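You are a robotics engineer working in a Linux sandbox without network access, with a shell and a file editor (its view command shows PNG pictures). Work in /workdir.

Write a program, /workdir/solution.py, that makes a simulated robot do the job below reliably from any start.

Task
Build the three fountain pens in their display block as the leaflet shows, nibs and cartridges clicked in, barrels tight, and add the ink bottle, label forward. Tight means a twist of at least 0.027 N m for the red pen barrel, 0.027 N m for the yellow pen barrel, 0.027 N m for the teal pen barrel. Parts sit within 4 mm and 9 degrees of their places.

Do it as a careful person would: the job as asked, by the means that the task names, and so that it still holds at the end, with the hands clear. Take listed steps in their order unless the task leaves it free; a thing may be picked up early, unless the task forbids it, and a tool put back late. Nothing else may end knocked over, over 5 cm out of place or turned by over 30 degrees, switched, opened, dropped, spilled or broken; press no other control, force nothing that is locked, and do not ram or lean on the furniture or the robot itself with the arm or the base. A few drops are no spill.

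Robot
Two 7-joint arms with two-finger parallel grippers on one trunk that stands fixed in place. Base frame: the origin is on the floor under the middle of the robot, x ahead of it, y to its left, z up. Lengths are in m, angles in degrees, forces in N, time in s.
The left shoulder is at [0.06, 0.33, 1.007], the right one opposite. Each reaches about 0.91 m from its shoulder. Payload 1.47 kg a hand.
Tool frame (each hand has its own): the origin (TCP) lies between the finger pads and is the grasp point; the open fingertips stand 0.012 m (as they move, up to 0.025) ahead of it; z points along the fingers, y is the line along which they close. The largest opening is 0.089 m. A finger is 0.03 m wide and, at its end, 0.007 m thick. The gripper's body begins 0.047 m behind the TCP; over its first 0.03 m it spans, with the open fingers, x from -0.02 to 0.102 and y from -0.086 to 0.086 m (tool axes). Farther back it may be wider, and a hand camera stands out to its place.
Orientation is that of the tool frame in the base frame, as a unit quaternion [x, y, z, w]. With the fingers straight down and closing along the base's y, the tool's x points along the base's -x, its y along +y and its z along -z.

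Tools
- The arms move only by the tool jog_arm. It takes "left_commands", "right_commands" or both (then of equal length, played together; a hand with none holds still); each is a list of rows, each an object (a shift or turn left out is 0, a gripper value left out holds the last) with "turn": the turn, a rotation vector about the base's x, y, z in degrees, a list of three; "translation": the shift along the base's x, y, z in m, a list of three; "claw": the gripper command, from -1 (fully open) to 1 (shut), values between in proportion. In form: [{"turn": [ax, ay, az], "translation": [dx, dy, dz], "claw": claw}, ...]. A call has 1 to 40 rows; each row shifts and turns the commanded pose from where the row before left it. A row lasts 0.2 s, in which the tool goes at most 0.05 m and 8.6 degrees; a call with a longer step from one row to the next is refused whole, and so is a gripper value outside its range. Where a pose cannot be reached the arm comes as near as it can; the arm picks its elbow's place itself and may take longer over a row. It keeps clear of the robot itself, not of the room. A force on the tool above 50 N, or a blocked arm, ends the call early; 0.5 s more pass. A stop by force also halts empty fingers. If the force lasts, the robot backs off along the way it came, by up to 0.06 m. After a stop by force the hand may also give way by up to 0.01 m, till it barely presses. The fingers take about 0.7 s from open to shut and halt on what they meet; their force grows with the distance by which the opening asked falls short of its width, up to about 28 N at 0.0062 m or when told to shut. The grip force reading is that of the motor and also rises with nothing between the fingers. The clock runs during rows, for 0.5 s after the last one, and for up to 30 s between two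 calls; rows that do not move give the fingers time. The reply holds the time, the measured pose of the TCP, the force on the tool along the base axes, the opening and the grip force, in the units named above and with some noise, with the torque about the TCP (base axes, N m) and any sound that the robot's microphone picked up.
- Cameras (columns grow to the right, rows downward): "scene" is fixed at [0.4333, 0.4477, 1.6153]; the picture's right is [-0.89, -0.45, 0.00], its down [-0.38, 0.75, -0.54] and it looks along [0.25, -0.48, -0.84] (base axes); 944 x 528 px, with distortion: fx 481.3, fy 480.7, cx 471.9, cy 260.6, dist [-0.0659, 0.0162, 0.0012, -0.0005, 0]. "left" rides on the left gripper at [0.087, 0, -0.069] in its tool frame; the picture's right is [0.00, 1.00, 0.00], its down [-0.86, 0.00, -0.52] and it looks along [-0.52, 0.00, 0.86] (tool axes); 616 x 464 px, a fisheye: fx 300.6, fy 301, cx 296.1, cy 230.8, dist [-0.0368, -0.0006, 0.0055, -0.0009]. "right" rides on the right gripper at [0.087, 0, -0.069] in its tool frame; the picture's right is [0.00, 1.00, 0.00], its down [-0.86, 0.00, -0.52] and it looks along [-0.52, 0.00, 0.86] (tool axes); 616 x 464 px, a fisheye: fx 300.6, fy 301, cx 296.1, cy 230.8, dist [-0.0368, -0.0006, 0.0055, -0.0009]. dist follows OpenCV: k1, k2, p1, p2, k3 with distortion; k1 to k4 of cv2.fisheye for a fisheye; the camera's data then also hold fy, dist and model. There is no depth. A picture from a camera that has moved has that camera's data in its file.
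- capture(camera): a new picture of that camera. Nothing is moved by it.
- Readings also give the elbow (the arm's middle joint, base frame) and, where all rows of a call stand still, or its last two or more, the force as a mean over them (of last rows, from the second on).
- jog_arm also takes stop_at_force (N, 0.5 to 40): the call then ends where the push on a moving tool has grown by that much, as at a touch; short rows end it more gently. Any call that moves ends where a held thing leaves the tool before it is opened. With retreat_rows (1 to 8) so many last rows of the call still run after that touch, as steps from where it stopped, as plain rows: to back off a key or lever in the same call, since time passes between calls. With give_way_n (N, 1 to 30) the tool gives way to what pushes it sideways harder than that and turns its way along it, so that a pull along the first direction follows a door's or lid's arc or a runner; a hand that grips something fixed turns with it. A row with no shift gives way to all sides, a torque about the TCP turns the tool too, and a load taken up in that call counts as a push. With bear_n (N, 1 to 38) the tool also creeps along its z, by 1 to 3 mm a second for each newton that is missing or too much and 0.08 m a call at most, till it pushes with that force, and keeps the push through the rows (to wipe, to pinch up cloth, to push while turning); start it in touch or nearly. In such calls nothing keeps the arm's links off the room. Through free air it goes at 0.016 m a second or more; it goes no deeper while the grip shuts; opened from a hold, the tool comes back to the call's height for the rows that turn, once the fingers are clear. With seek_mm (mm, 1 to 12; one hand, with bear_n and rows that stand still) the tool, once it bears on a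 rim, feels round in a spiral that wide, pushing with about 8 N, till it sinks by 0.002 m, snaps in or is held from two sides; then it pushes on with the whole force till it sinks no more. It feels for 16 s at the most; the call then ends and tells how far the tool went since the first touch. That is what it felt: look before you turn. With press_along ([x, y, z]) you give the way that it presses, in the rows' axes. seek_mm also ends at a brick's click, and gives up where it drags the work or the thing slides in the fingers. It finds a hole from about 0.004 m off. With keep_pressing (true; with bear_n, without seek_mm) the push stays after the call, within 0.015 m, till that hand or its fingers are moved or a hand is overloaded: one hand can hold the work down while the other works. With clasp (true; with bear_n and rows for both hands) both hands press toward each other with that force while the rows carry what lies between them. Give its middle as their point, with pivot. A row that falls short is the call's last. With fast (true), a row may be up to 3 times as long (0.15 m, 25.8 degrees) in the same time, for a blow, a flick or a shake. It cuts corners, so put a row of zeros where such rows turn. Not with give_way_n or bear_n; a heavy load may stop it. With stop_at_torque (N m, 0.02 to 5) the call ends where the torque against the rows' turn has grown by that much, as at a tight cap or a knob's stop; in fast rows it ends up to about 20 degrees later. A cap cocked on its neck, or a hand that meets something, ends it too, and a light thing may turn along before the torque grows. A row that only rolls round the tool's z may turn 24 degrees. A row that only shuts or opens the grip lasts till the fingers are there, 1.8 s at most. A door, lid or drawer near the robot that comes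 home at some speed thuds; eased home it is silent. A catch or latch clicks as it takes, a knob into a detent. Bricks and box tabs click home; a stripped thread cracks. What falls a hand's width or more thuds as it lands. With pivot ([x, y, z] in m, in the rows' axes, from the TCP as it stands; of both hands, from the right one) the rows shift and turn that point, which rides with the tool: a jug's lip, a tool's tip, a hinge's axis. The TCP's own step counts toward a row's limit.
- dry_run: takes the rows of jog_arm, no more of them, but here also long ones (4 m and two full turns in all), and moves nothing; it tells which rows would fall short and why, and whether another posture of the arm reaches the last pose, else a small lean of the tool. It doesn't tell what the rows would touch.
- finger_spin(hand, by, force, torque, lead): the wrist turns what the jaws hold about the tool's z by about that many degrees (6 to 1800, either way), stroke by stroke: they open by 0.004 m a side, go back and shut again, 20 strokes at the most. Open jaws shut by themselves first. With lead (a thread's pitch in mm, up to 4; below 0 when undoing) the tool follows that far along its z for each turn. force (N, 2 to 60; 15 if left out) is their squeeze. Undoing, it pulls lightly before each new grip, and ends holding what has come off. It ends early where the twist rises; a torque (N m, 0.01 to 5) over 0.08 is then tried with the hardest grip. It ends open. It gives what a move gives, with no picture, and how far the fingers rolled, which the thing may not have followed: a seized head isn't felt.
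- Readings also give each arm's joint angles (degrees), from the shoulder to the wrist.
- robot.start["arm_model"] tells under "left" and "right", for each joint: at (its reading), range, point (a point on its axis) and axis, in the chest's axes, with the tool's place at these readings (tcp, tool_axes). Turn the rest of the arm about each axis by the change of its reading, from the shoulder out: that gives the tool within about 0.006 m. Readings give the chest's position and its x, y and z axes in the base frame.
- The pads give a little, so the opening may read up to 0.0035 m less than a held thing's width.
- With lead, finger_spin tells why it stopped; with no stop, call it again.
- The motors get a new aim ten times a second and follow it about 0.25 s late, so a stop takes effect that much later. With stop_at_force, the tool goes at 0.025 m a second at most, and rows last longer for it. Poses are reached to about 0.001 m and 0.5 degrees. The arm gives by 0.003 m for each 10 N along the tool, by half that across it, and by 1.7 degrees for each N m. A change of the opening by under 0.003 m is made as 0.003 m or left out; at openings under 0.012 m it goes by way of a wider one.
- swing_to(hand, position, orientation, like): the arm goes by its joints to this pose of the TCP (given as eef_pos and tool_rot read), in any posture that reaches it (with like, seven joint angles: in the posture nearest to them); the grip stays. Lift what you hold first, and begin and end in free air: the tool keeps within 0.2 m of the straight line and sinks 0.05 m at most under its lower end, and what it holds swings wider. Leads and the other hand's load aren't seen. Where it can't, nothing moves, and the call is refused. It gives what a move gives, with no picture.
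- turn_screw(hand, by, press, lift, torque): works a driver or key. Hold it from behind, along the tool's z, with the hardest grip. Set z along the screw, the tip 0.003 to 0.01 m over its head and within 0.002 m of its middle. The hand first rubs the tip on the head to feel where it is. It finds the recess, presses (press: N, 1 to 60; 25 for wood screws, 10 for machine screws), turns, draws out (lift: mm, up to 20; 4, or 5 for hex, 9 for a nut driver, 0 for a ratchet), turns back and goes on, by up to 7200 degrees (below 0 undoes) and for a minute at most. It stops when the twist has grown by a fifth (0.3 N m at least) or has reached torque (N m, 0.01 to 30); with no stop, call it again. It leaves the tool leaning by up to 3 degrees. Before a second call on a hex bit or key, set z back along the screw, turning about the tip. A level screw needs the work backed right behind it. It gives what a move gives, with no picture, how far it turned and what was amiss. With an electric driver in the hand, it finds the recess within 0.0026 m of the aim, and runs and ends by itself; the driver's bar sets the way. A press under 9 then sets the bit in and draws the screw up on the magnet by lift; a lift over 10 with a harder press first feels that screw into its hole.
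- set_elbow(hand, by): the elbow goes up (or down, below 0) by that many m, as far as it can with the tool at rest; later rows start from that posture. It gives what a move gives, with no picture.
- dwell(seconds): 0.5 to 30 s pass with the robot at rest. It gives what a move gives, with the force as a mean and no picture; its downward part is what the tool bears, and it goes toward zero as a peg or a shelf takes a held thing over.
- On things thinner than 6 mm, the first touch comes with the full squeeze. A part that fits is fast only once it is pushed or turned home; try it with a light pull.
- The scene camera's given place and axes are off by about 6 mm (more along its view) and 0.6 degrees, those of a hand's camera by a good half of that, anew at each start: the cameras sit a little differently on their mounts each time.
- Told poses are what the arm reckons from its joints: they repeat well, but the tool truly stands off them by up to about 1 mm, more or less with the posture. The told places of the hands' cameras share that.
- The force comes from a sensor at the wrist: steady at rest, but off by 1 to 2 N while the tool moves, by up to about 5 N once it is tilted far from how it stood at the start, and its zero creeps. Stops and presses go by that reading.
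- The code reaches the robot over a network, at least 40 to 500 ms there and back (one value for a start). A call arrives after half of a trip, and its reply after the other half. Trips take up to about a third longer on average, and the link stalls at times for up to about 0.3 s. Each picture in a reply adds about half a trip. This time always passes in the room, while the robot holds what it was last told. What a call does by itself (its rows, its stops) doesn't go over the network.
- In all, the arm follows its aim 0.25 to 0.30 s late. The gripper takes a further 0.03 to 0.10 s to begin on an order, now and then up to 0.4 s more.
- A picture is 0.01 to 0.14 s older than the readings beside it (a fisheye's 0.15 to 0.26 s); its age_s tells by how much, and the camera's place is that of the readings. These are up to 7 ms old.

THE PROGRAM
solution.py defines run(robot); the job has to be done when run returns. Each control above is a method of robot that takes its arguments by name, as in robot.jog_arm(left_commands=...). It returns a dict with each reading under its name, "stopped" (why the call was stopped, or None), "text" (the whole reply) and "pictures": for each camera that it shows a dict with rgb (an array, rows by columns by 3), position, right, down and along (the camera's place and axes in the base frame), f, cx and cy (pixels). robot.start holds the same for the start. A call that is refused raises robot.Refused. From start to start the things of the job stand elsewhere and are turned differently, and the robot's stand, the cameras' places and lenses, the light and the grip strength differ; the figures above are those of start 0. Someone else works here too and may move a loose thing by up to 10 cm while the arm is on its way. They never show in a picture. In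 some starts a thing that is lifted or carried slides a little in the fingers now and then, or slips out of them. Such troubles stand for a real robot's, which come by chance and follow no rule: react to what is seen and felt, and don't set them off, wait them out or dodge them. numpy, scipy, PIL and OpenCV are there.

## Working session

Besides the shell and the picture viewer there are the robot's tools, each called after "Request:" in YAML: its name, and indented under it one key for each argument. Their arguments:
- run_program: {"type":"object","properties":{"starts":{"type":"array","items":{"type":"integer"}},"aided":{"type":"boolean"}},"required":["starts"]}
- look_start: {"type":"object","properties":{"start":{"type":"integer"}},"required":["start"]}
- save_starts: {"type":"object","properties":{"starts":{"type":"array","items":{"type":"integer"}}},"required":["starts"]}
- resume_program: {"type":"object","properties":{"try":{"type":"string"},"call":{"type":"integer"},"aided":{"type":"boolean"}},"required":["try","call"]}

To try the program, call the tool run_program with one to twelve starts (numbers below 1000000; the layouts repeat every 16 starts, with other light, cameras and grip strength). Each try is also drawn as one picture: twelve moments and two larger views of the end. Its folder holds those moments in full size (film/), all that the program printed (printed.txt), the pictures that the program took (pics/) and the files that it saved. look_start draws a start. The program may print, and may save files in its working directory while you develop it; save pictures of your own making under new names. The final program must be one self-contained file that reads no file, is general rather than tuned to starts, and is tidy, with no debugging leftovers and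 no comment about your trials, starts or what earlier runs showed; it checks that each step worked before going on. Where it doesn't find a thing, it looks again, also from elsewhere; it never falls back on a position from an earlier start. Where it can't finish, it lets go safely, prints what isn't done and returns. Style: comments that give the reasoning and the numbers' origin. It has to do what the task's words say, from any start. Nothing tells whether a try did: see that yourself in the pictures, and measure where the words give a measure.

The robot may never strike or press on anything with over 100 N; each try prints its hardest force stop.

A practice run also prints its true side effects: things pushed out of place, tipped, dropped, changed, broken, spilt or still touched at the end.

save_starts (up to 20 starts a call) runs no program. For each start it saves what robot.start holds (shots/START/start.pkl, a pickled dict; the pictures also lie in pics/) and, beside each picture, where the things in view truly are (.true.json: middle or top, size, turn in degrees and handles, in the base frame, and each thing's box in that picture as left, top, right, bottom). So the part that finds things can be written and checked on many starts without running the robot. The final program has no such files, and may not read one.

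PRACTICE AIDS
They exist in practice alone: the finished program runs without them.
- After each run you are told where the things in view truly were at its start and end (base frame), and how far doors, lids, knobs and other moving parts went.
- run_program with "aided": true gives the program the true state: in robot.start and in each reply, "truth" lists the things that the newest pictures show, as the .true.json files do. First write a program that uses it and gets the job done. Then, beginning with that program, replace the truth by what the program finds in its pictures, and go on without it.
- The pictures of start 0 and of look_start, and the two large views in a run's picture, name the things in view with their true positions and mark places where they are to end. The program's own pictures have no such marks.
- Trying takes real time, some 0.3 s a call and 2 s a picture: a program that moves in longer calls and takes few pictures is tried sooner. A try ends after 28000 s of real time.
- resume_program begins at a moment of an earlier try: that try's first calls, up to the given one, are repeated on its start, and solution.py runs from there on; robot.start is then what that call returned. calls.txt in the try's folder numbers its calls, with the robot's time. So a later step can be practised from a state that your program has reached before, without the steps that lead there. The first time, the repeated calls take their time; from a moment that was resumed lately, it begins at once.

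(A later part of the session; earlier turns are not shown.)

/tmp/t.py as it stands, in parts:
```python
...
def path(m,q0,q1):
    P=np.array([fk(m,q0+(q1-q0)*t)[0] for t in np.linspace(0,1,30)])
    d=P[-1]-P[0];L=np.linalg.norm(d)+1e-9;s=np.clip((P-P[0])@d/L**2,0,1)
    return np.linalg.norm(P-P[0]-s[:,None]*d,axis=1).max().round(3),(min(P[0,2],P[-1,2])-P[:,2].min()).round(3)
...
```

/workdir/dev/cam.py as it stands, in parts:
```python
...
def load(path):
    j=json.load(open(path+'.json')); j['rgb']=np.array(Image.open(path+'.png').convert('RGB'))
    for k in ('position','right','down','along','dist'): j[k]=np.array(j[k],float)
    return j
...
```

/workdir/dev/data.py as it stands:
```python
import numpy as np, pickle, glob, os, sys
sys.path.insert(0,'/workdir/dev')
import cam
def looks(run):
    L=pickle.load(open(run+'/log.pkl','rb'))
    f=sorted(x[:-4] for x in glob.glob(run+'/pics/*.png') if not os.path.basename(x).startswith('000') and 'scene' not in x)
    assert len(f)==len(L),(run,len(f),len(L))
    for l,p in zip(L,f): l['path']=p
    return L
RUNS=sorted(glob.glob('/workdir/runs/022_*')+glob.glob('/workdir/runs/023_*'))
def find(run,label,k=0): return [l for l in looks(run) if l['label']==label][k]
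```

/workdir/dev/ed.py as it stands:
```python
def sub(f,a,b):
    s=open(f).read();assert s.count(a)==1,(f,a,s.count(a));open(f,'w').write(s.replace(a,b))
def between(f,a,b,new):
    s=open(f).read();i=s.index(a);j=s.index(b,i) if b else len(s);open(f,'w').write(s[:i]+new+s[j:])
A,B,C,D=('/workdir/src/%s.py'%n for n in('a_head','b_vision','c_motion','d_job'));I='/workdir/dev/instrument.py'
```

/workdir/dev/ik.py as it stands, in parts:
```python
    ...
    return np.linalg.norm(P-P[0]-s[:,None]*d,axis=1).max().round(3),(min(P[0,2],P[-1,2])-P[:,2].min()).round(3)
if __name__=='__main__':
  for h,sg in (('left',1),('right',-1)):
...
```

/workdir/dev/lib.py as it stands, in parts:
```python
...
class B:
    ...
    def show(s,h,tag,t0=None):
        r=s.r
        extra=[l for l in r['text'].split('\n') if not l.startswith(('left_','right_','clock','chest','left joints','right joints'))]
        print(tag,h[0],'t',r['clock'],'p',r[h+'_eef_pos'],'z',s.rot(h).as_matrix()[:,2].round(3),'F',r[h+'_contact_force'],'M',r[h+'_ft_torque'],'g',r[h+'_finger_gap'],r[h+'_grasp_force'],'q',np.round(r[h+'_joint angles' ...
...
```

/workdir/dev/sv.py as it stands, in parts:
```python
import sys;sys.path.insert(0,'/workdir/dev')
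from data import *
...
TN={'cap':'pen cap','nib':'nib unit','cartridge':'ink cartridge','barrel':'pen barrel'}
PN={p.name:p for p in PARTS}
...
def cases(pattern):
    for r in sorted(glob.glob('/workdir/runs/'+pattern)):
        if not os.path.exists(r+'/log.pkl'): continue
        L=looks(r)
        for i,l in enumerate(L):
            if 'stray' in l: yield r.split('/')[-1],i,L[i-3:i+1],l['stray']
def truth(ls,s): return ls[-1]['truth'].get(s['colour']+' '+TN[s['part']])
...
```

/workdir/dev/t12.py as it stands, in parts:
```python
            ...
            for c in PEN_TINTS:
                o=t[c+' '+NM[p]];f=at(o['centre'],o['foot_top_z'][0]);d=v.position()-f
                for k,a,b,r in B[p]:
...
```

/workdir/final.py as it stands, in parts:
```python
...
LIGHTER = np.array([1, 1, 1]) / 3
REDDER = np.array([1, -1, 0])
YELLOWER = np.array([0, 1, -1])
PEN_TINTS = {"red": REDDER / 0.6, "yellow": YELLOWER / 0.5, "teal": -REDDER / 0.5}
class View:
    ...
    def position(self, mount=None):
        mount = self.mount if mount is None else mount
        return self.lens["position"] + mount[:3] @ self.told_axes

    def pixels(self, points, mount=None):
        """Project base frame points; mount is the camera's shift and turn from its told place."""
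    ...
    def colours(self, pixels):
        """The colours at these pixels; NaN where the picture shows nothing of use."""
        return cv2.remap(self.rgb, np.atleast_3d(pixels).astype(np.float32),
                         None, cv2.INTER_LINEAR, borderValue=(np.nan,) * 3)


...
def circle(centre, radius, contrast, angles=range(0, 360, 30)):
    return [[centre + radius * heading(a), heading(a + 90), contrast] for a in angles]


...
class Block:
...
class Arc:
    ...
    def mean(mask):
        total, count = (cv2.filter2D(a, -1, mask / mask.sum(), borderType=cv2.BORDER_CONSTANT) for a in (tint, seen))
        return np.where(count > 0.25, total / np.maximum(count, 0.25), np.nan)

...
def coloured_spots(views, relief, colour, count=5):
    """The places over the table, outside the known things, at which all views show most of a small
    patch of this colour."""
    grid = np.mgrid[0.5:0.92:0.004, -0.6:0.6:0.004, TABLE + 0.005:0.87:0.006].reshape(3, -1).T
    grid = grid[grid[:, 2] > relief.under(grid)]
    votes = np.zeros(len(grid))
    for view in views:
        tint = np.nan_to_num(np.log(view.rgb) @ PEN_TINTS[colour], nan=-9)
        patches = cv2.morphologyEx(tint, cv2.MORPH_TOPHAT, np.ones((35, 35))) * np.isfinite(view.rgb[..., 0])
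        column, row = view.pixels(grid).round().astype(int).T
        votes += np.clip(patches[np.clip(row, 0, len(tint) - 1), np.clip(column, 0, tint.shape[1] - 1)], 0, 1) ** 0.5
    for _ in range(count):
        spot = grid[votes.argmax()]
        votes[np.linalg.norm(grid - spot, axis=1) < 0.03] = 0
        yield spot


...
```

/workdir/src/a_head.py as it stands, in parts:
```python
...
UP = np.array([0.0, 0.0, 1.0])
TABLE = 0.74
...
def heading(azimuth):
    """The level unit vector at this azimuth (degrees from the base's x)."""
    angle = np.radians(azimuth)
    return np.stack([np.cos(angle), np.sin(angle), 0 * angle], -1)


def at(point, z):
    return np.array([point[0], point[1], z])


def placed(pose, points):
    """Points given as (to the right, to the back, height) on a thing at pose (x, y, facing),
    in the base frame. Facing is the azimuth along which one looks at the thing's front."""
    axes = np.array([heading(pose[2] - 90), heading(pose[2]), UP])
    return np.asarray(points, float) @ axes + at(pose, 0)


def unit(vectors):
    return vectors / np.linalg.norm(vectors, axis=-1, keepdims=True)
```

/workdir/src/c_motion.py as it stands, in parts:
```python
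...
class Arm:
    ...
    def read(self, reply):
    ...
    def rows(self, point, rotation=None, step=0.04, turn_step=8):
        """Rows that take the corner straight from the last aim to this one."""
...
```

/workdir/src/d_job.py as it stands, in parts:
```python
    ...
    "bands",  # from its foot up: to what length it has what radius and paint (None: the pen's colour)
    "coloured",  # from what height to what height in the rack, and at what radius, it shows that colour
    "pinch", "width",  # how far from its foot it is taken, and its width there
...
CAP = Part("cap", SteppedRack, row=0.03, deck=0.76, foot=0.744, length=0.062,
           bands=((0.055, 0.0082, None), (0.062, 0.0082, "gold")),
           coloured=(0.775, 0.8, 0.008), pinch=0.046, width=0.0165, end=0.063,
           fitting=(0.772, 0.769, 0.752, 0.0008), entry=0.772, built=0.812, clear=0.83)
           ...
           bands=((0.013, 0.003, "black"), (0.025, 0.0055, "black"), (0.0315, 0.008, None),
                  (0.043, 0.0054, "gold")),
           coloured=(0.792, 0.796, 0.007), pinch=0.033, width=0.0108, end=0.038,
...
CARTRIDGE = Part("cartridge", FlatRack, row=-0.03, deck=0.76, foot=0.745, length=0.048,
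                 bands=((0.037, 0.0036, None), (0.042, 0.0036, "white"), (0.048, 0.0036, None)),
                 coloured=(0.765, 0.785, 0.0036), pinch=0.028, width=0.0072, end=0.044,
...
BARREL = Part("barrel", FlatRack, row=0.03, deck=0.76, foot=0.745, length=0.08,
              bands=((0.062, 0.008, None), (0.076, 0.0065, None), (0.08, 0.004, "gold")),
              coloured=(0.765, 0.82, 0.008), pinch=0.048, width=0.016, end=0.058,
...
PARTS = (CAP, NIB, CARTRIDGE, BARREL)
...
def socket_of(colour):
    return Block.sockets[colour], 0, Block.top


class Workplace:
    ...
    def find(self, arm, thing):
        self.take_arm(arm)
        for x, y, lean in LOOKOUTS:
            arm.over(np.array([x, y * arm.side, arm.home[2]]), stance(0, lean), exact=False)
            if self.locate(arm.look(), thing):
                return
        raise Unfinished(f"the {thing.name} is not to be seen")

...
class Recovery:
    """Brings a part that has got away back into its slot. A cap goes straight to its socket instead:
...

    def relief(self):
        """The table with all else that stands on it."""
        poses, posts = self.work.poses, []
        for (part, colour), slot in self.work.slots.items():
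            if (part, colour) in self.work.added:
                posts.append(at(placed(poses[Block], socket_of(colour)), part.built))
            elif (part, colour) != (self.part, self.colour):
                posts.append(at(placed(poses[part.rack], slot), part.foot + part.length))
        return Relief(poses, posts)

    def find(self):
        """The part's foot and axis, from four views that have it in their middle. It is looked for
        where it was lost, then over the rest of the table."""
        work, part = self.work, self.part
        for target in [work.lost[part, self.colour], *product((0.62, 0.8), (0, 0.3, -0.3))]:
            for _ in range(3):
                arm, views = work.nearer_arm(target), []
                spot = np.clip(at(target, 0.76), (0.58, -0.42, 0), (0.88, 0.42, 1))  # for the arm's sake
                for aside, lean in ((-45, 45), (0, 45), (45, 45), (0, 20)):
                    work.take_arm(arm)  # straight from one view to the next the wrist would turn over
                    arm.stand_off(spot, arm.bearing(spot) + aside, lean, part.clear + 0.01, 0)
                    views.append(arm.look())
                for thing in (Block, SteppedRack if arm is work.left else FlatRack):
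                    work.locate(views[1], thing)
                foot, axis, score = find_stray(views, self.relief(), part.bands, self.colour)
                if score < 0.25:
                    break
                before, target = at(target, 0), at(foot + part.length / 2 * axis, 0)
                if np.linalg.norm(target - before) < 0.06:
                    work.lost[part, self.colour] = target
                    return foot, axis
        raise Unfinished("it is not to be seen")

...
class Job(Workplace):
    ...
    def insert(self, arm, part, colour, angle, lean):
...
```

Request:
run_program:
  starts: [4,5,6,7,8,9,10,11]
  aided: true

```text
start 4: the program ran to its end; ended at 612 s after 331 calls; force stops 0; side effects: wj pen teal barrel on the floor; picture: runs/041_start4/film.png
truly, at the start (base frame, m): pen display block middle [0.696, 0.024, 0.756], turned -96.0 degrees; red pen cap middle [0.705, 0.262, 0.775], turned -93.0 degrees; yellow pen cap middle [0.702, 0.202, 0.775], turned -93.0 degrees; teal pen cap middle [0.707, 0.322, 0.775], turned -93.0 degrees; square ink bottle middle [0.574, -0.187, 0.77], turned -55.0 degrees; red nib unit middle [0.64, 0.205, 0.785], turned -93.0 degrees; red ink cartridge middle [0.729, -0.305, 0.769], turned -99.0 degrees; red pen barrel middle [0.798, -0.255, 0.785], turned -99.0 degrees; yellow nib unit middle [0.646, 0.325, 0.785], turned -93.0 degrees; yellow ink cartridge middle [0.739, -0.245, 0.769], turned -99.0 degrees; yellow pen barrel middle [0.788, -0.314, 0.785], turned -99.0 degrees; teal nib unit middle [0.643, 0.265, 0.785], turned -93.0 degrees; teal ink cartridge middle [0.748, -0.186, 0.769], turned -99.0 degrees; teal pen barrel middle [0.807, -0.196, 0.785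], turned -99.0 degrees
truly, at the end (base frame, m): pen display block middle [0.696, 0.024, 0.756], turned -96.0 degrees; red pen cap middle [0.648, 0.057, 0.749], turned 172.0 degrees; yellow pen cap middle [0.674, 0.062, 0.78], turned -93.0 degrees; teal pen cap middle [0.568, 0.08, 0.75], turned -78.0 degrees; square ink bottle middle [0.574, -0.187, 0.77], turned -55.0 degrees; red nib unit middle [0.655, 0.145, 0.747], turned -55.0 degrees; red ink cartridge middle [0.688, -0.059, 0.765], turned -161.0 degrees; red pen barrel middle [0.798, -0.255, 0.785], turned -98.0 degrees; yellow nib unit middle [0.561, 0.057, 0.747], turned 126.0 degrees; yellow ink cartridge middle [0.639, -0.003, 0.744], turned -164.0 degrees; yellow pen barrel middle [0.829, -0.115, 0.748], turned 117.0 degrees; teal nib unit middle [0.602, 0.072, 0.747], turned -40.0 degrees; teal ink cartridge middle [0.697, -0.226, 0.744], turned -51.0 degrees; teal pen barrel middle [0.435, -0.13, 0.008], turned -115.0 degrees; pen parts rack middle [0.676, 0.263, 0.765], turned -93.0 degrees; pen parts rack middle [0.768, -0.251, 0.75], turned -99.0 degrees
 end

start 5: the program ran to its end; ended at 565 s after 321 calls; force stops 0; side effects: none; picture: runs/041_start5/film.png
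truly, at the start (base frame, m): pen display block middle [0.792, 0.004, 0.756], turned -102.0 degrees; red pen cap middle [0.634, 0.202, 0.775], turned -71.0 degrees; yellow pen cap middle [0.653, 0.145, 0.775], turned -71.0 degrees; teal pen cap middle [0.615, 0.259, 0.775], turned -71.0 degrees; square ink bottle middle [0.575, -0.245, 0.77], turned -49.0 degrees; red nib unit middle [0.595, 0.125, 0.785], turned -71.0 degrees; red ink cartridge middle [0.682, -0.353, 0.769], turned -107.0 degrees; red pen barrel middle [0.756, -0.312, 0.785], turned -107.0 degrees; yellow nib unit middle [0.556, 0.239, 0.785], turned -71.0 degrees; yellow ink cartridge middle [0.699, -0.295, 0.769], turned -107.0 degrees; yellow pen barrel middle [0.739, -0.37, 0.785], turned -107.0 degrees; teal nib unit middle [0.576, 0.182, 0.785], turned -71.0 degrees; teal ink cartridge middle [0.716, -0.238, 0.769], turned -107.0 degrees; teal pen barrel middle [0.773, -0.255, 0.785], turned -107.0 degrees; pen parts rack middle [0.607, 0.193, 0.765], turned -71.0 degrees
truly, at the end (base frame, m): pen display block middle [0.792, 0.004, 0.756], turned -102.0 degrees; red pen cap middle [0.764, 0.186, 0.748], turned 154.0 degrees; yellow pen cap middle [0.653, 0.157, 0.781], turned -55.0 degrees; teal pen cap middle [0.724, 0.07, 0.748], turned 179.0 degrees; square ink bottle middle [0.575, -0.245, 0.77], turned -49.0 degrees; red nib unit middle [0.592, 0.132, 0.785], turned -54.0 degrees; red ink cartridge middle [0.716, 0.0, 0.744], turned -7.0 degrees; red pen barrel middle [0.749, -0.335, 0.783], turned -84.0 degrees; yellow nib unit middle [0.668, 0.05, 0.747], turned 131.0 degrees; yellow ink cartridge middle [0.73, -0.008, 0.744], turned -14.0 degrees; yellow pen barrel middle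 [0.738, -0.372, 0.786], turned -107.0 degrees; teal nib unit middle [0.635, 0.161, 0.769], turned 23.0 degrees; teal ink cartridge middle [0.71, -0.052, 0.764], turned -68.0 degrees; teal pen barrel middle [0.774, -0.255, 0.785], turned -99.0 degrees; pen parts rack middle [0.605, 0.199, 0.765], turned -72.0 degrees; pen parts rack middle [0.728, -0.303, 0.75], turned -107.0 degrees
 end

start 6: the program ran to its end; ended at 569 s after 326 calls; force stops 0; side effects: wj pen yellow ink on the floor; picture: runs/041_start6/film.png
truly, at the start (base frame, m): pen display block middle [0.767, -0.022, 0.756], turned -113.0 degrees; red pen cap middle [0.685, 0.245, 0.775], turned -91.0 degrees; yellow pen cap middle [0.684, 0.185, 0.775], turned -91.0 degrees; teal pen cap middle [0.686, 0.305, 0.775], turned -91.0 degrees; square ink bottle middle [0.57, -0.24, 0.77], turned -80.0 degrees; red nib unit middle [0.622, 0.186, 0.785], turned -91.0 degrees; red ink cartridge middle [0.735, -0.347, 0.769], turned -68.0 degrees; red pen barrel middle [0.768, -0.268, 0.785], turned -68.0 degrees; yellow nib unit middle [0.624, 0.306, 0.785], turned -91.0 degrees; yellow ink cartridge middle [0.712, -0.291, 0.769], turned -68.0 degrees; yellow pen barrel middle [0.79, -0.324, 0.785], turned -68.0 degrees; teal nib unit middle [0.623, 0.246, 0.785], turned -91.0 degrees; teal ink cartridge middle [0.69, -0.235, 0.769], turned -68.0 degrees; teal pen barrel middle [0.745, -0.213, 0.785], turned -68.0 degrees; pen parts rack middle [0.74, -0.28, 0.75], turned -68.0 degrees
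truly, at the end (base frame, m): pen display block middle [0.767, -0.022, 0.756], turned -113.0 degrees; red pen cap middle [0.768, 0.135, 0.748], turned 140.0 degrees; yellow pen cap middle [0.758, 0.157, 0.748], turned 154.0 degrees; teal pen cap middle [0.655, 0.02, 0.75], turned -30.0 degrees; square ink bottle middle [0.57, -0.24, 0.77], turned -80.0 degrees; red nib unit middle [0.622, 0.186, 0.785], turned -101.0 degrees; red ink cartridge middle [0.734, -0.1, 0.758], turned 106.0 degrees; red pen barrel middle [0.68, 0.137, 0.748], turned 111.0 degrees; yellow nib unit middle [0.733, 0.202, 0.747], turned 35.0 degrees; yellow ink cartridge middle [0.302, -0.135, 0.004], turned -96.0 degrees; yellow pen barrel middle [0.68, -0.096, 0.748], turned 156.0 degrees; teal nib unit middle [0.695, -0.023, 0.747], turned -78.0 degrees; teal ink cartridge middle [0.61, -0.277, 0.744], turned -64.0 degrees; teal pen barrel middle [0.655, -0.148, 0.748], turned 110.0 degrees; pen parts rack middle [0.656, 0.246, 0.765], turned -91.0 degrees; pen parts rack middle [0.74, -0.28, 0.75], turned -68.0 degrees
 end

start 7: the program ran to its end; ended at 589 s after 330 calls; force stops 0; side effects: none; picture: runs/041_start7/film.png
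truly, at the start (base frame, m): pen display block middle [0.777, -0.014, 0.756], turned -102.0 degrees; red pen cap middle [0.641, 0.163, 0.775], turned -90.0 degrees; yellow pen cap middle [0.641, 0.103, 0.775], turned -90.0 degrees; teal pen cap middle [0.641, 0.223, 0.775], turned -90.0 degrees; square ink bottle middle [0.6, -0.116, 0.77], turned -96.0 degrees; red nib unit middle [0.58, 0.103, 0.785], turned -90.0 degrees; red ink cartridge middle [0.716, -0.372, 0.769], turned -76.0 degrees; red pen barrel middle [0.76, -0.3, 0.785], turned -76.0 degrees; yellow nib unit middle [0.58, 0.223, 0.785], turned -90.0 degrees; yellow ink cartridge middle [0.702, -0.314, 0.769], turned -76.0 degrees; yellow pen barrel middle [0.775, -0.358, 0.785], turned -76.0 degrees; teal nib unit middle [0.58, 0.163, 0.785], turned -90.0 degrees; teal ink cartridge middle [0.687, -0.256, 0.769], turned -76.0 degrees; teal pen barrel middle [0.745, -0.241, 0.785], turned -76.0 degrees
truly, at the end (base frame, m): pen display block middle [0.777, -0.014, 0.756], turned -102.0 degrees; red pen cap middle [0.779, 0.161, 0.748], turned 133.0 degrees; yellow pen cap middle [0.658, -0.003, 0.748], turned 0.0 degrees; teal pen cap middle [0.647, 0.21, 0.793], turned -90.0 degrees; square ink bottle middle [0.6, -0.116, 0.77], turned -96.0 degrees; red nib unit middle [0.58, 0.103, 0.785], turned -73.0 degrees; red ink cartridge middle [0.677, -0.015, 0.744], turned 165.0 degrees; red pen barrel middle [0.701, -0.005, 0.748], turned -24.0 degrees; yellow nib unit middle [0.748, 0.075, 0.747], turned 158.0 degrees; yellow ink cartridge middle [0.725, -0.049, 0.744], turned 168.0 degrees; yellow pen barrel middle [0.691, -0.068, 0.748], turned -42.0 degrees; teal nib unit middle [0.621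, 0.102, 0.769], turned -154.0 degrees; teal ink cartridge middle [0.682, -0.237, 0.764], turned 10.0 degrees; teal pen barrel middle [0.726, -0.146, 0.748], turned -99.0 degrees; pen parts rack middle [0.613, 0.163, 0.765], turned -90.0 degrees; pen parts rack middle [0.73, -0.306, 0.75], turned -76.0 degrees
 end

start 8: the program ran to its end; ended at 563 s after 332 calls; force stops 0; side effects: wj pen red ink on the floor; picture: runs/041_start8/film.png
truly, at the start (base frame, m): pen display block middle [0.696, -0.015, 0.756], turned -66.0 degrees; red pen cap middle [0.691, 0.27, 0.775], turned -63.0 degrees; yellow pen cap middle [0.718, 0.216, 0.775], turned -63.0 degrees; teal pen cap middle [0.664, 0.323, 0.775], turned -63.0 degrees; square ink bottle middle [0.56, -0.081, 0.77], turned -45.0 degrees; red nib unit middle [0.663, 0.188, 0.785], turned -63.0 degrees; red ink cartridge middle [0.701, -0.354, 0.769], turned -113.0 degrees; red pen barrel middle [0.78, -0.322, 0.785], turned -113.0 degrees; yellow nib unit middle [0.609, 0.295, 0.785], turned -63.0 degrees; yellow ink cartridge middle [0.724, -0.298, 0.769], turned -113.0 degrees; yellow pen barrel middle [0.756, -0.377, 0.785], turned -113.0 degrees; teal nib unit middle [0.636, 0.242, 0.785], turned -63.0 degrees; teal ink cartridge middle [0.748, -0.243, 0.769], turned -113.0 degrees; teal pen barrel middle [0.803, -0.267, 0.785], turned -113.0 degrees
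truly, at the end (base frame, m): pen display block middle [0.696, -0.015, 0.756], turned -66.0 degrees; red pen cap middle [0.699, 0.267, 0.78], turned -83.0 degrees; yellow pen cap middle [0.646, 0.134, 0.749], turned 100.0 degrees; teal pen cap middle [0.628, 0.113, 0.772], turned -17.0 degrees; square ink bottle middle [0.56, -0.081, 0.77], turned -45.0 degrees; red nib unit middle [0.662, 0.188, 0.785], turned -78.0 degrees; red pen barrel middle [0.527, 0.033, 0.748], turned 168.0 degrees; yellow nib unit middle [0.551, 0.108, 0.747], turned 5.0 degrees; yellow ink cartridge middle [0.612, -0.077, 0.744], turned 109.0 degrees; yellow pen barrel middle [0.735, -0.346, 0.768], turned -143.0 degrees; teal nib unit middle [0.612, -0.049, 0.747], turned -86.0 degrees; teal ink cartridge middle [0.64, -0.05, 0.744], turned -68.0 degrees; teal pen barrel middle [0.694, -0.214, 0.748], turned 107.0 degrees; pen parts rack middle [0.664, 0.255, 0.765], turned -63.0 degrees; pen parts rack middle [0.752, -0.312, 0.75], turned -113.0 degrees
 end

start 9: the program ran to its end; ended at 643 s after 332 calls; force stops 0; side effects: wj pen teal barrel on the floor; picture: runs/041_start9/film.png
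truly, at the start (base frame, m): pen display block middle [0.723, 0.003, 0.756], turned -78.0 degrees; red pen cap middle [0.71, 0.292, 0.775], turned -104.0 degrees; yellow pen cap middle [0.695, 0.233, 0.775], turned -104.0 degrees; teal pen cap middle [0.724, 0.35, 0.775], turned -104.0 degrees; square ink bottle middle [0.562, -0.156, 0.77], turned -38.0 degrees; red nib unit middle [0.635, 0.248, 0.785], turned -104.0 degrees; red ink cartridge middle [0.675, -0.321, 0.769], turned -88.0 degrees; red pen barrel middle [0.733, -0.258, 0.785], turned -88.0 degrees; yellow nib unit middle [0.664, 0.365, 0.785], turned -104.0 degrees; yellow ink cartridge middle [0.673, -0.261, 0.769], turned -88.0 degrees; yellow pen barrel middle [0.735, -0.318, 0.785], turned -88.0 degrees; teal nib unit middle [0.65, 0.306, 0.785], turned -104.0 degrees; teal ink cartridge middle [0.671, -0.201, 0.769], turned -88.0 degrees; teal pen barrel middle [0.731, -0.198, 0.785], turned -88.0 degrees; pen parts rack middle [0.703, -0.26, 0.75], turned -88.0 degrees; pack of birthday cards middle [0.7, -0.736, 0.95], turned -180.0 degrees
truly, at the end (base frame, m): pen display block middle [0.723, 0.003, 0.756], turned -78.0 degrees; red pen cap middle [0.649, 0.029, 0.748], turned -38.0 degrees; yellow pen cap middle [0.579, 0.061, 0.748], turned -23.0 degrees; teal pen cap middle [0.666, 0.144, 0.75], turned -45.0 degrees; square ink bottle middle [0.562, -0.156, 0.77], turned -38.0 degrees; red nib unit middle [0.655, 0.057, 0.759], turned -93.0 degrees; red ink cartridge middle [0.674, -0.319, 0.769], turned -82.0 degrees; red pen barrel middle [0.699, -0.257, 0.768], turned -91.0 degrees; yellow nib unit middle [0.663, 0.365, 0.785], turned -81.0 degrees; yellow ink cartridge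 middle [0.649, -0.007, 0.764], turned -82.0 degrees; yellow pen barrel middle [0.65, -0.072, 0.748], turned 24.0 degrees; teal nib unit middle [0.659, 0.184, 0.747], turned -174.0 degrees; teal ink cartridge middle [0.626, -0.097, 0.744], turned -33.0 degrees; pen parts rack middle [0.682, 0.299, 0.765], turned -104.0 degrees; pen parts rack middle [0.703, -0.258, 0.75], turned -88.0 degrees
 end

start 10: the program ran to its end; ended at 649 s after 332 calls; force stops 0; side effects: none; picture: runs/041_start10/film.png
truly, at the start (base frame, m): pen display block middle [0.696, -0.012, 0.756], turned -97.0 degrees; red pen cap middle [0.646, 0.237, 0.775], turned -87.0 degrees; yellow pen cap middle [0.649, 0.177, 0.775], turned -87.0 degrees; teal pen cap middle [0.642, 0.296, 0.775], turned -87.0 degrees; square ink bottle middle [0.55, -0.202, 0.77], turned -77.0 degrees; red nib unit middle [0.588, 0.173, 0.785], turned -87.0 degrees; red ink cartridge middle [0.706, -0.311, 0.769], turned -105.0 degrees; red pen barrel middle [0.779, -0.269, 0.785], turned -105.0 degrees; yellow nib unit middle [0.58, 0.293, 0.785], turned -87.0 degrees; yellow ink cartridge middle [0.721, -0.254, 0.769], turned -105.0 degrees; yellow pen barrel middle [0.764, -0.327, 0.785], turned -105.0 degrees; teal nib unit middle [0.584, 0.233, 0.785], turned -87.0 degrees; teal ink cartridge middle [0.737, -0.196, 0.769], turned -105.0 degrees; teal pen barrel middle [0.795, -0.211, 0.785], turned -105.0 degrees
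truly, at the end (base frame, m): pen display block middle [0.696, -0.012, 0.756], turned -97.0 degrees; red pen cap middle [0.679, 0.088, 0.803], turned -96.0 degrees; yellow pen cap middle [0.698, 0.018, 0.781], turned -100.0 degrees; teal pen cap middle [0.639, 0.251, 0.793], turned -97.0 degrees; square ink bottle middle [0.55, -0.202, 0.77], turned -77.0 degrees; red nib unit middle [0.611, 0.041, 0.747], turned -150.0 degrees; red ink cartridge middle [0.705, 0.082, 0.772], turned -10.0 degrees; red pen barrel middle [0.629, 0.077, 0.748], turned 2.0 degrees; yellow nib unit middle [0.599, 0.008, 0.747], turned -106.0 degrees; yellow ink cartridge middle [0.628, -0.018, 0.764], turned -45.0 degrees; yellow pen barrel middle [0.77, -0.291, 0.768], turned 168.0 degrees; teal nib unit middle [0.585, 0.233, 0.785], turned -101.0 degrees; teal ink cartridge middle [0.582, -0.022, 0.744], turned 30.0 degrees; teal pen barrel middle [0.794, -0.212, 0.785], turned -90.0 degrees; pen parts rack middle [0.617, 0.235, 0.765], turned -87.0 degrees; pen parts rack middle [0.75, -0.261, 0.75], turned -105.0 degrees
 end

start 11: the program ran to its end; ended at 680 s after 329 calls; force stops 0; side effects: none; picture: runs/041_start11/film.png
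truly, at the start (base frame, m): pen display block middle [0.749, -0.017, 0.756], turned -93.0 degrees; red pen cap middle [0.742, 0.247, 0.775], turned -74.0 degrees; yellow pen cap middle [0.759, 0.189, 0.775], turned -74.0 degrees; teal pen cap middle [0.725, 0.304, 0.775], turned -74.0 degrees; square ink bottle middle [0.572, -0.232, 0.77], turned -86.0 degrees; red nib unit middle [0.7, 0.172, 0.785], turned -74.0 degrees; red ink cartridge middle [0.675, -0.335, 0.769], turned -96.0 degrees; red pen barrel middle [0.741, -0.282, 0.785], turned -96.0 degrees; yellow nib unit middle [0.666, 0.287, 0.785], turned -74.0 degrees; yellow ink cartridge middle [0.681, -0.275, 0.769], turned -96.0 degrees; yellow pen barrel middle [0.734, -0.342, 0.785], turned -96.0 degrees; teal nib unit middle [0.683, 0.229, 0.785], turned -74.0 degrees; teal ink cartridge middle [0.688, -0.216, 0.769], turned -96.0 degrees; teal pen barrel middle [0.747, -0.222, 0.785], turned -96.0 degrees
truly, at the end (base frame, m): pen display block middle [0.749, -0.017, 0.756], turned -93.0 degrees; red pen cap middle [0.724, 0.082, 0.803], turned -98.0 degrees; yellow pen cap middle [0.694, 0.113, 0.748], turned -73.0 degrees; teal pen cap middle [0.73, -0.067, 0.78], turned 14.0 degrees; square ink bottle middle [0.572, -0.232, 0.77], turned -86.0 degrees; red nib unit middle [0.646, 0.087, 0.747], turned 134.0 degrees; red ink cartridge middle [0.689, 0.061, 0.744], turned 165.0 degrees; red pen barrel middle [0.649, -0.043, 0.748], turned -52.0 degrees; yellow nib unit middle [0.658, -0.015, 0.747], turned 147.0 degrees; yellow ink cartridge middle [0.671, -0.295, 0.764], turned -14.0 degrees; yellow pen barrel middle [0.735, -0.342, 0.785], turned -111.0 degrees; teal nib unit middle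 [0.679, 0.021, 0.747], turned -162.0 degrees; teal ink cartridge middle [0.688, -0.078, 0.744], turned -31.0 degrees; teal pen barrel middle [0.76, -0.033, 0.787], turned -53.0 degrees; pen parts rack middle [0.714, 0.238, 0.765], turned -74.0 degrees; pen parts rack middle [0.711, -0.28, 0.75], turned -96.0 degrees
 end
```

```bash
cd /workdir; cat > src/b2_stray.py <<'E'
# ---------------------------------------------------------------- seeing a part that has got away

# The paints against the table, as (lighter, redder, yellower). Lightness goes with the light and
# with glints, so it counts for less than the tints.
PAINTS = {"red": (-0.35, 0.4, -0.17), "yellow": (0, 0.08, 0.3), "teal": (-0.25, -0.45, -0.15),
          "gold": (-0.2, 0.08, 0.15), "white": (0.3, -0.1, -0.13), "black": (-0.7, -0.15, -0.2)}
PAINT_AXES, PAINT_WEIGHTS = np.array([LIGHTER, REDDER, YELLOWER]).T, np.array([0.35, 1, 1])


class Relief:
    """How high the things on the table stand, on a grid: their tops, and the floors of their holes."""
    cell, origin = 0.002, np.array([0.2, -0.8])

    def __init__(self, poses):
        self.grid = self.origin + self.cell * np.indices((450, 800)).transpose(1, 2, 0)
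        # The leaflet and the furniture beside the table are not looked at; they count as walls.
        self.tops = np.where((self.grid[..., 0] > 0.93) | (abs(self.grid[..., 1]) > 0.6), 2.0, TABLE)
        for thing, pose in poses.items():
            right, back = ((self.grid - pose[:2]) @ heading(pose[2] + turn)[:2] for turn in (-90, 0))
            for behind, top in thing.tops:
                inside = (abs(right) < thing.size[0] / 2) & (back > -thing.size[1] / 2) & (back < behind)
                self.tops[inside] = np.maximum(self.tops[inside], top)
        self.floors = self.tops.copy()

    def add(self, point, radius, hole=False):
        """Add an upright part that has its top at this point, or a hole that has its floor there."""
        inside = np.linalg.norm(self.grid - point[:2], axis=2) < radius
        self.floors[inside] = point[2]
        if not hole:
            self.tops[inside] = point[2]

    def above(self, points, floors=False):
        cells = np.clip((points[..., :2] - self.origin) / self.cell + 0.5, 0, np.subtract(self.tops.shape, 1))
        heights = self.floors if floors else self.tops
        return points[..., 2] - heights[cells[..., 0].astype(int), cells[..., 1].astype(int)]


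@cache
def sketches(part, colour, count=240, margin=0.004):
    """How a part looks from 0, 10, ... 180 degrees off its axis: points on it and in a margin round
    it, as (along the axis from its middle, toward the eye, sideways), and their paints."""
    ends, radii, names = zip(*part.bands)
    paints = np.array([PAINTS[name or colour] for name in (*names, "black")] + [(0, 0, 0)]) * PAINT_WEIGHTS
    reach = part.length / 2 + 0.01
    # Rays are cast through evenly scattered spots, each to where it meets the part or comes nearest.
    spots = (np.arange(8 * count)[:, None] * [0.7549, 0.5698] % 1 * 2 - 1) * [reach, max(radii) + margin]
    (up, side), depth, results = spots.T[..., None], np.arange(reach, -reach, -0.0005), []
    for angle in np.radians(range(0, 181, 10)):
        along, near = up * np.sin(angle) + depth * np.cos(angle), depth * np.sin(angle) - up * np.cos(angle)
        band = np.searchsorted(ends[:-1], along + part.length / 2)
        outside = np.maximum(np.hypot(near, side) - np.array(radii)[band], abs(along) - part.length / 2)
        met = np.arange(len(spots)), np.maximum(outside, 0).argmin(1)
        mouth = (part.mouth * along[met] > part.length / 2 - 0.001) & (np.hypot(near, side)[met] < 0.75 * np.array(radii)[band[met]])
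        paint = paints[np.where(outside[met] > 0, -1, np.where(mouth, -2, band[met]))]
        results.append(np.c_[along[met], near[met], side, paint][outside[met] < margin][:count])
    return np.array(results)


def likeness(views, relief, part, colour, middles, axes, count):
    """For rows of middles and axes, how well the views correlate with so many points of the sketches
    of a part that lies so; 1 at best."""
    score = 0
    for view in views:
        eye = unit(view.position() - middles)
        side = unit(np.cross(axes, eye))
        angles = np.degrees(np.arccos((axes * eye).sum(1)))
        sketch = sketches(part, colour)[(angles / 10).round().astype(int), :count]
        points = middles[:, None] + sketch[..., :3] @ np.stack([axes, np.cross(side, axes), side], 1)
        seen = np.log(view.colours(view.pixels(points))) @ PAINT_AXES * PAINT_WEIGHTS
        # What is down a hole does not show.
        shows = np.isfinite(seen[..., :1]) & (relief.above(middles[:, None] + sketch[..., :1] * axes[:, None]) > -0.002)[..., None]
        seen, expected = (shows * (paints - (shows * paints).sum(1, keepdims=True) / (shows.sum(1, keepdims=True) + 1e-9))
                          for paints in (np.nan_to_num(seen), sketch[..., 3:]))
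        # The floors keep faint patterns, and small scraps of the sketch, from counting in full.
        floor = sketch[..., 3:].var(1).sum(1) * count
        score += (seen * expected).sum((1, 2)) / np.sqrt(((seen ** 2).sum((1, 2)) + 0.1 * floor)
                                                         * ((expected ** 2).sum((1, 2)) + 0.1 * floor))
    return score / len(views)


def misfit(relief, part, middles, axes):
    """How far a part that lies so is sunk into the things, or floats over them."""
    ends, radii, _ = zip(*part.bands)
    along = np.linspace(0, part.length, 12)
    sag = np.array(radii)[np.searchsorted(ends[:-1], along)] * np.hypot(axes[:, :1], axes[:, 1:2])
    keel = middles[:, None] + (along - part.length / 2)[:, None] * axes[:, None] - sag[..., None] * UP
    return np.maximum(relief.above(keel).min(1), -relief.above(keel, floors=True).min(1))


def coloured_spots(views, relief, colour, count=6):
    """The places over the table, outside the known things, at which all views show most of a small
    patch of this colour."""
    grid = np.mgrid[0.5:0.92:0.004, -0.6:0.6:0.004, TABLE + 0.005:0.88:0.006].reshape(3, -1).T
    grid = grid[relief.above(grid) > 0]
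    votes = np.zeros(len(grid))
    for view in views:
        tint = np.nan_to_num(np.log(view.rgb) @ PEN_TINTS[colour], nan=-9)
        patches = cv2.morphologyEx(tint, cv2.MORPH_TOPHAT, np.ones((35, 35))) * np.isfinite(view.rgb[..., 0])
        column, row = view.pixels(grid).round().astype(int).T
        votes += np.clip(patches[np.clip(row, 0, len(tint) - 1), np.clip(column, 0, tint.shape[1] - 1)], 0, 1) ** 0.5
    for _ in range(count):
        spot = grid[votes.argmax()]
        votes[np.linalg.norm(grid - spot, axis=1) < 0.03] = 0
        yield spot


def find_stray(views, relief, part, colour):
    """The likeness, the middle and the axis (from foot to top) of a part that may lie any way.
    Random poses through each coloured spot are drawn, then ever nearer ones round the best."""
    random = np.random.default_rng(0)

    def best(middles, axes, slack, count, keep):
        scores = (likeness(views, relief, part, colour, middles, axes, count)
                  - 30 * np.maximum(misfit(relief, part, middles, axes) - slack, 0))
        order = scores.argsort()[::-1][:keep]
        return scores[order], middles[order], axes[order]

    def refine(middles, axes, spreads, count):
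        for spread in spreads:
            middles, axes = (random.normal(np.resize(values, (300, 3)), scatter) for values, scatter
                             in ((middles, spread), (axes, 3 * spread / part.length)))
            scores, middles, axes = best(middles, unit(axes), 0.001 + spread, count, 15)
        return scores[0], middles[0], axes[0]

    results = []
    for spot in coloured_spots(views, relief, colour):
        # Most parts come to rest level or upright.
        axes = unit(random.normal(size=(3000, 3)) * np.repeat([[1, 1, 0.05], [1, 1, 1], [0.03, 0.03, 1]], 1000, 0))
        middles = random.normal(spot + random.uniform(-0.4, 0.4, (3000, 1)) * part.length * axes, 0.003)
        results.append(refine(*best(middles, axes, 0.004, 60, 30)[1:], (0.003, 0.0022, 0.0016, 0.0012), 60))
    # The ends look much alike, so the likeliest poses are tried both ways round.
    results.sort(key=lambda result: -result[0])
    return max((refine(middle, way * axis, 0.002 * 0.75 ** np.arange(7), 240)
                for _, middle, axis in results[:2] for way in (1, -1)), key=lambda result: result[0])
E
cat > /tmp/e.py <<'E'
import sys;sys.path.insert(0,'/workdir/dev')
from ed import *
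sub(D,'''    "coloured",  # from''','''    "mouth",  # 1 if it is open at its top, -1 if at its foot
    "coloured",  # from''')
sub(D,'bands=((0.055, 0.0082, None), (0.062, 0.0082, "gold")),','bands=((0.002, 0.0065, None), (0.055, 0.0082, None), (0.062, 0.0082, "gold")), mouth=1,')
sub(D,'(0.043, 0.0054, "gold")),','(0.043, 0.0054, "gold")), mouth=1,')
sub(D,'bands=((0.037, 0.0036, None), (0.042, 0.0036, "white"), (0.048, 0.0036, None)),','bands=((0.004, 0.0026, None), (0.038, 0.0036, None), (0.042, 0.0036, "white"),\n                        (0.048, 0.0036, None)), mouth=0,')
sub(D,'bands=((0.062, 0.008, None), (0.076, 0.0065, None), (0.08, 0.004, "gold")),','bands=((0.067, 0.008, None), (0.072, 0.007, None), (0.077, 0.0055, None), (0.08, 0.0035, "gold")),\n              mouth=-1,')
between(D,'    def relief(self):','    def find(self):','''    def relief(self):
        """The table with all else that stands on it."""
        work, part = self.work, self.part
        relief, block = Relief(work.poses), work.poses[Block]
        relief.add(placed(block, (Block.pocket, 0, Block.floor)), 0.022, hole=True)
        for (other, colour), slot in work.slots.items():  # each pen's parts come in their order
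            stands = placed(work.poses[other.rack], slot)
            if (other, colour) in work.added:
                relief.add(at(placed(block, socket_of(colour)), other.built), 0.01)
            elif (other, colour) == (part, self.colour) or other is CAP:
                relief.add(at(placed(block, socket_of(colour)), other.built - other.length), 0.006, hole=True)
            if (other, colour) in work.added or (other, colour) in work.lost:
                relief.add(at(stands, other.foot), 0.006, hole=True)
            else:
                relief.add(at(stands, other.foot + other.length), 0.01)
        return relief

''')
E
python3 /tmp/e.py
cat > dev/t15.py <<'E'
exec(open('/workdir/dev/sv.py').read())
import time,types
def setup(ls,s):
    w=types.SimpleNamespace(owners={SteppedRack:0,FlatRack:0})
    w.poses={globals()[k]:v for k,v in s['poses'].items()}
    w.slots={(PN[p],c):v for (p,c),v in s['slots'].items()};w.slots=dict(sorted(w.slots.items(),key=lambda kv:PARTS.index(kv[0][0])))
    w.added={(PN[p],c) for p,c in s['added']};part=PN[s['part']]
    w.lost={(PN[p],c):0 for p,c in s.get('gone',[])};w.lost[part,s['colour']]=0
    rel=Recovery(w,part,s['colour']).relief()
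    for p,c in s.get('gone',[]):   # earlier drops of the same colour are known clutter
        t=ls[-1]['truth'].get(c+' '+TN[p])
        if p!=s['part'] and c==s['colour'] and t:
            for k in np.linspace(-0.5,0.5,9):
                q=np.array(t['centre'])+k*PN[p].length*np.sin(np.radians(t['tilt']))*heading(t['yaw']+90)
                rel.add(at(q,max(t['foot_top_z'][1],0.76)),0.008)
    return [view(l) for l in ls],rel,part
def one(c):
    r,i,ls,s=c;t=truth(ls,s)
    if t['centre'][2]<0.7: return None
    vs,rel,part=setup(ls,s);t0=time.time();sc,m,a=find_stray(vs,rel,part,s['colour'])
    tilt=np.degrees(np.arccos(a[2]));az=np.degrees(np.arctan2(a[1],a[0]));e=(m-t['centre'])*1000
    daz=(az-t['yaw'])%180-90 if 80<t['tilt']<100 else 0
    return dict(r=r,i=i,part=s['part'],colour=s['colour'],sc=sc,m=m,a=a,e=e,tilt=tilt,T=t['tilt'],daz=daz,time=time.time()-t0,c=t['centre'])
if __name__=='__main__':
    from multiprocessing import Pool
    cv2.setNumThreads(1)
    C=[c for pat in sys.argv[1:] for c in cases(pat)]
    R=[x for x in Pool(2).map(one,C,1) if x];pickle.dump(R,open('/tmp/res.pkl','wb'))
    for x in R:
        if np.linalg.norm(x['e'])>6 or abs(x['tilt']-x['T'])>15 or abs(x['daz'])>10 or x['sc']<0.4:
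            print(x['r'],x['i'],x['colour'],x['part'],'%.2f'%x['sc'],x['c'],x['e'].round(),'tilt %d T %d daz %d'%(x['tilt'],x['T'],x['daz']))
    for p in PN:
        G=[x for x in R if x['part']==p and np.linalg.norm(x['e'])<=6]
        print(p,len(G),'/',sum(x['part']==p for x in R),'score',np.percentile([x['sc'] for x in G],[0,10,50]),'rms',np.sqrt(np.mean([x['e']**2 for x in G],0)),'tilt',np.median([abs(x['tilt']-x['T']) for x in G]).round(1),'t',np.mean([x['time'] for x in G]).round(1))
E
export OMP_NUM_THREADS=1; time python3 dev/t15.py '041*' '040*'
```

```text
041_start10 40 red nib 0.71 [0.611, 0.04, 0.747] [1. 1. 1.] tilt 84 T 84 daz -13
041_start10 46 yellow nib 0.65 [0.599, 0.008, 0.747] [2. 1. 1.] tilt 81 T 84 daz 14
041_start10 58 red cartridge 0.35 [0.705, 0.082, 0.772] [-4. 13. 22.] tilt 152 T 30 daz 0
041_start11 46 yellow nib 0.76 [0.658, -0.007, 0.747] [ 2. -2. -1.] tilt 78 T 84 daz 14
041_start11 52 teal nib 0.70 [0.679, 0.021, 0.747] [-0. -1.  1.] tilt 87 T 84 daz -17
041_start11 76 red barrel 0.48 [0.696, -0.067, 0.78] [ 29. 142.  33.] tilt 0 T 0 daz 0
041_start11 88 teal barrel 0.62 [0.76, -0.033, 0.787] [-4. -3.  1.] tilt 74 T 106 daz 0
041_start4 39 red nib 0.50 [0.655, 0.145, 0.747] [ 2. -2.  1.] tilt 94 T 84 daz 25
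041_start4 45 yellow nib 0.62 [0.561, 0.057, 0.747] [-0. -1. -1.] tilt 78 T 84 daz 13
041_start4 51 teal nib 0.56 [0.602, 0.072, 0.747] [103.  40.  25.] tilt 162 T 84 daz -64
041_start4 57 red cartridge 0.46 [0.688, -0.059, 0.765] [ 116. -205.   18.] tilt 179 T 57 daz 0
041_start6 44 yellow nib 0.60 [0.733, 0.202, 0.747] [-2.  3.  3.] tilt 67 T 84 daz 15
041_start6 50 teal nib 0.61 [0.69, -0.023, 0.747] [ 1.  1. -1.] tilt 82 T 84 daz -17
041_start6 56 red cartridge 0.44 [0.734, -0.1, 0.758] [-114.  271.   44.] tilt 115 T 102 daz 0
041_start7 39 red nib 0.47 [0.58, 0.103, 0.785] [189.  71. -25.] tilt 74 T 0 daz 0
041_start7 45 yellow nib 0.62 [0.748, 0.075, 0.747] [  19. -166.   25.] tilt 128 T 80 daz 0
041_start7 51 teal nib 0.69 [0.621, 0.102, 0.769] [-1. -1. -3.] tilt 77 T 84 daz -13
040_start1 45 teal nib 0.67 [0.587, 0.238, 0.797] [ 2.  1. -1.] tilt 80 T 84 daz 13
040_start1 86 yellow barrel 0.72 [0.774, -0.306, 0.76] [-5. -1.  4.] tilt 65 T 114 daz 0
040_start1 99 yellow barrel 0.58 [0.73, -0.311, 0.785] [ 1.  6. 15.] tilt 14 T 178 daz 0
040_start1 107 yellow barrel 0.39 [0.73, -0.311, 0.785] [ 67. 333.  26.] tilt 1 T 178 daz 0
040_start1 111 yellow barrel 0.65 [0.73, -0.311, 0.785] [ 2. -1.  6.] tilt 9 T 178 daz 0
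040_start1 119 yellow barrel 0.45 [0.73, -0.311, 0.785] [ 49. 339.  29.] tilt 4 T 178 daz 0
040_start1 123 yellow barrel 0.61 [0.73, -0.311, 0.785] [ 2.  2. 12.] tilt 11 T 178 daz 0
040_start1 131 yellow barrel 0.67 [0.73, -0.311, 0.785] [-2. -1. 16.] tilt 4 T 178 daz 0
040_start2 25 teal cap 0.64 [0.698, -0.03, 0.781] [ 105. -209.   10.] tilt 177 T 0 daz 0
040_start2 33 teal cap 0.66 [0.698, -0.03, 0.781] [ 105. -209.   10.] tilt 177 T 0 daz 0
040_start2 37 teal cap 0.66 [0.698, -0.03, 0.781] [ 102. -208.   10.] tilt 174 T 0 daz 0
040_start2 41 teal cap 0.65 [0.698, -0.03, 0.781] [ 104. -208.   10.] tilt 179 T 0 daz 0
040_start2 45 teal cap 0.59 [0.698, -0.03, 0.781] [2. 2. 6.] tilt 13 T 0 daz 0
040_start2 49 teal cap 0.28 [0.698, -0.03, 0.781] [ 48. 275.   3.] tilt 119 T 0 daz 0
040_start2 53 teal cap 0.45 [0.698, -0.03, 0.781] [ 1. 23. 13.] tilt 132 T 0 daz 0
040_start2 57 teal cap 0.67 [0.698, -0.03, 0.781] [ 103. -208.   10.] tilt 177 T 0 daz 0
040_start3 82 teal cartridge 0.71 [0.729, -0.224, 0.769] [-1.  2.  3.] tilt 172 T 7 daz 0
cap 33 / 41 score [0.55  0.58  0.727] rms [1.992 1.907 1.206] tilt 2.4 t 3.1
nib 27 / 30 score [0.502 0.586 0.655] rms [1.231 1.561 1.774] tilt 3.6 t 3.1
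cartridge 29 / 32 score [0.659 0.69  0.743] rms [1.149 1.096 1.256] tilt 1.7 t 3.1
barrel 29 / 37 score [0.574 0.613 0.683] rms [1.578 1.483 1.137] tilt 1.0 t 3.1
real	3m44.385s
user	7m16.281s
sys	0m6.812s
```

```bash
cd /workdir; cat > dev/t16.py <<'E'
exec(open('/workdir/dev/t15.py').read().split("if __name__")[0])
def overlay(ls,s,poses,half=55,S=2.8):
    vs,rel,part=setup(ls,s);rows=[];t=truth(ls,s)
    for m,a in poses:
        row=[]
        for v in vs:
            p=np.clip(v.pixels(np.array(t['centre'])).astype(int),0,[615,463])
            im=cv2.resize(np.pad(v.lens['rgb'],((half,half),(half,half),(0,0)))[p[1]:p[1]+2*half,p[0]:p[0]+2*half],None,fx=S,fy=S,interpolation=cv2.INTER_CUBIC)
            eye=unit(v.position()-m);side=unit(np.cross(a,eye));sk=sketches(part,s['colour'])[int(round(np.degrees(np.arccos(a@eye))/10))]
            for q,pa in zip(v.pixels(m+sk[:,:3]@np.array([a,np.cross(side,a),side])),sk[:,3:]):
                col=(0,0,255) if not pa.any() else (0,0,0) if pa[0]<-0.2 else (255,255,255) if pa[0]>0.1 else (255,0,255) if abs(pa[2]-0.15)<1e-6 else (0,255,0)
                cv2.circle(im,tuple(((q-p+half+0.5)*S).astype(int)),1,col,-1)
            row.append(im)
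        rows.append(np.hstack(row))
    return np.vstack(rows)
if __name__=='__main__':
    R=pickle.load(open('/tmp/res.pkl','rb'));ims=[]
    for a in sys.argv[1:]:
        r,i=a.split(':');c=next(c for c in cases(r) if c[1]==int(i));x=next(x for x in R if x['r']==r and x['i']==int(i))
        ims.append(overlay(c[2],c[3],[(x['m'],x['a'])]))
    cv2.imwrite('/tmp/a.png',np.vstack(ims)[...,::-1])
E
python3 dev/t16.py 041_start11:88 040_start1:86 040_start1:131 040_start3:82
```

```text
(no output)
```

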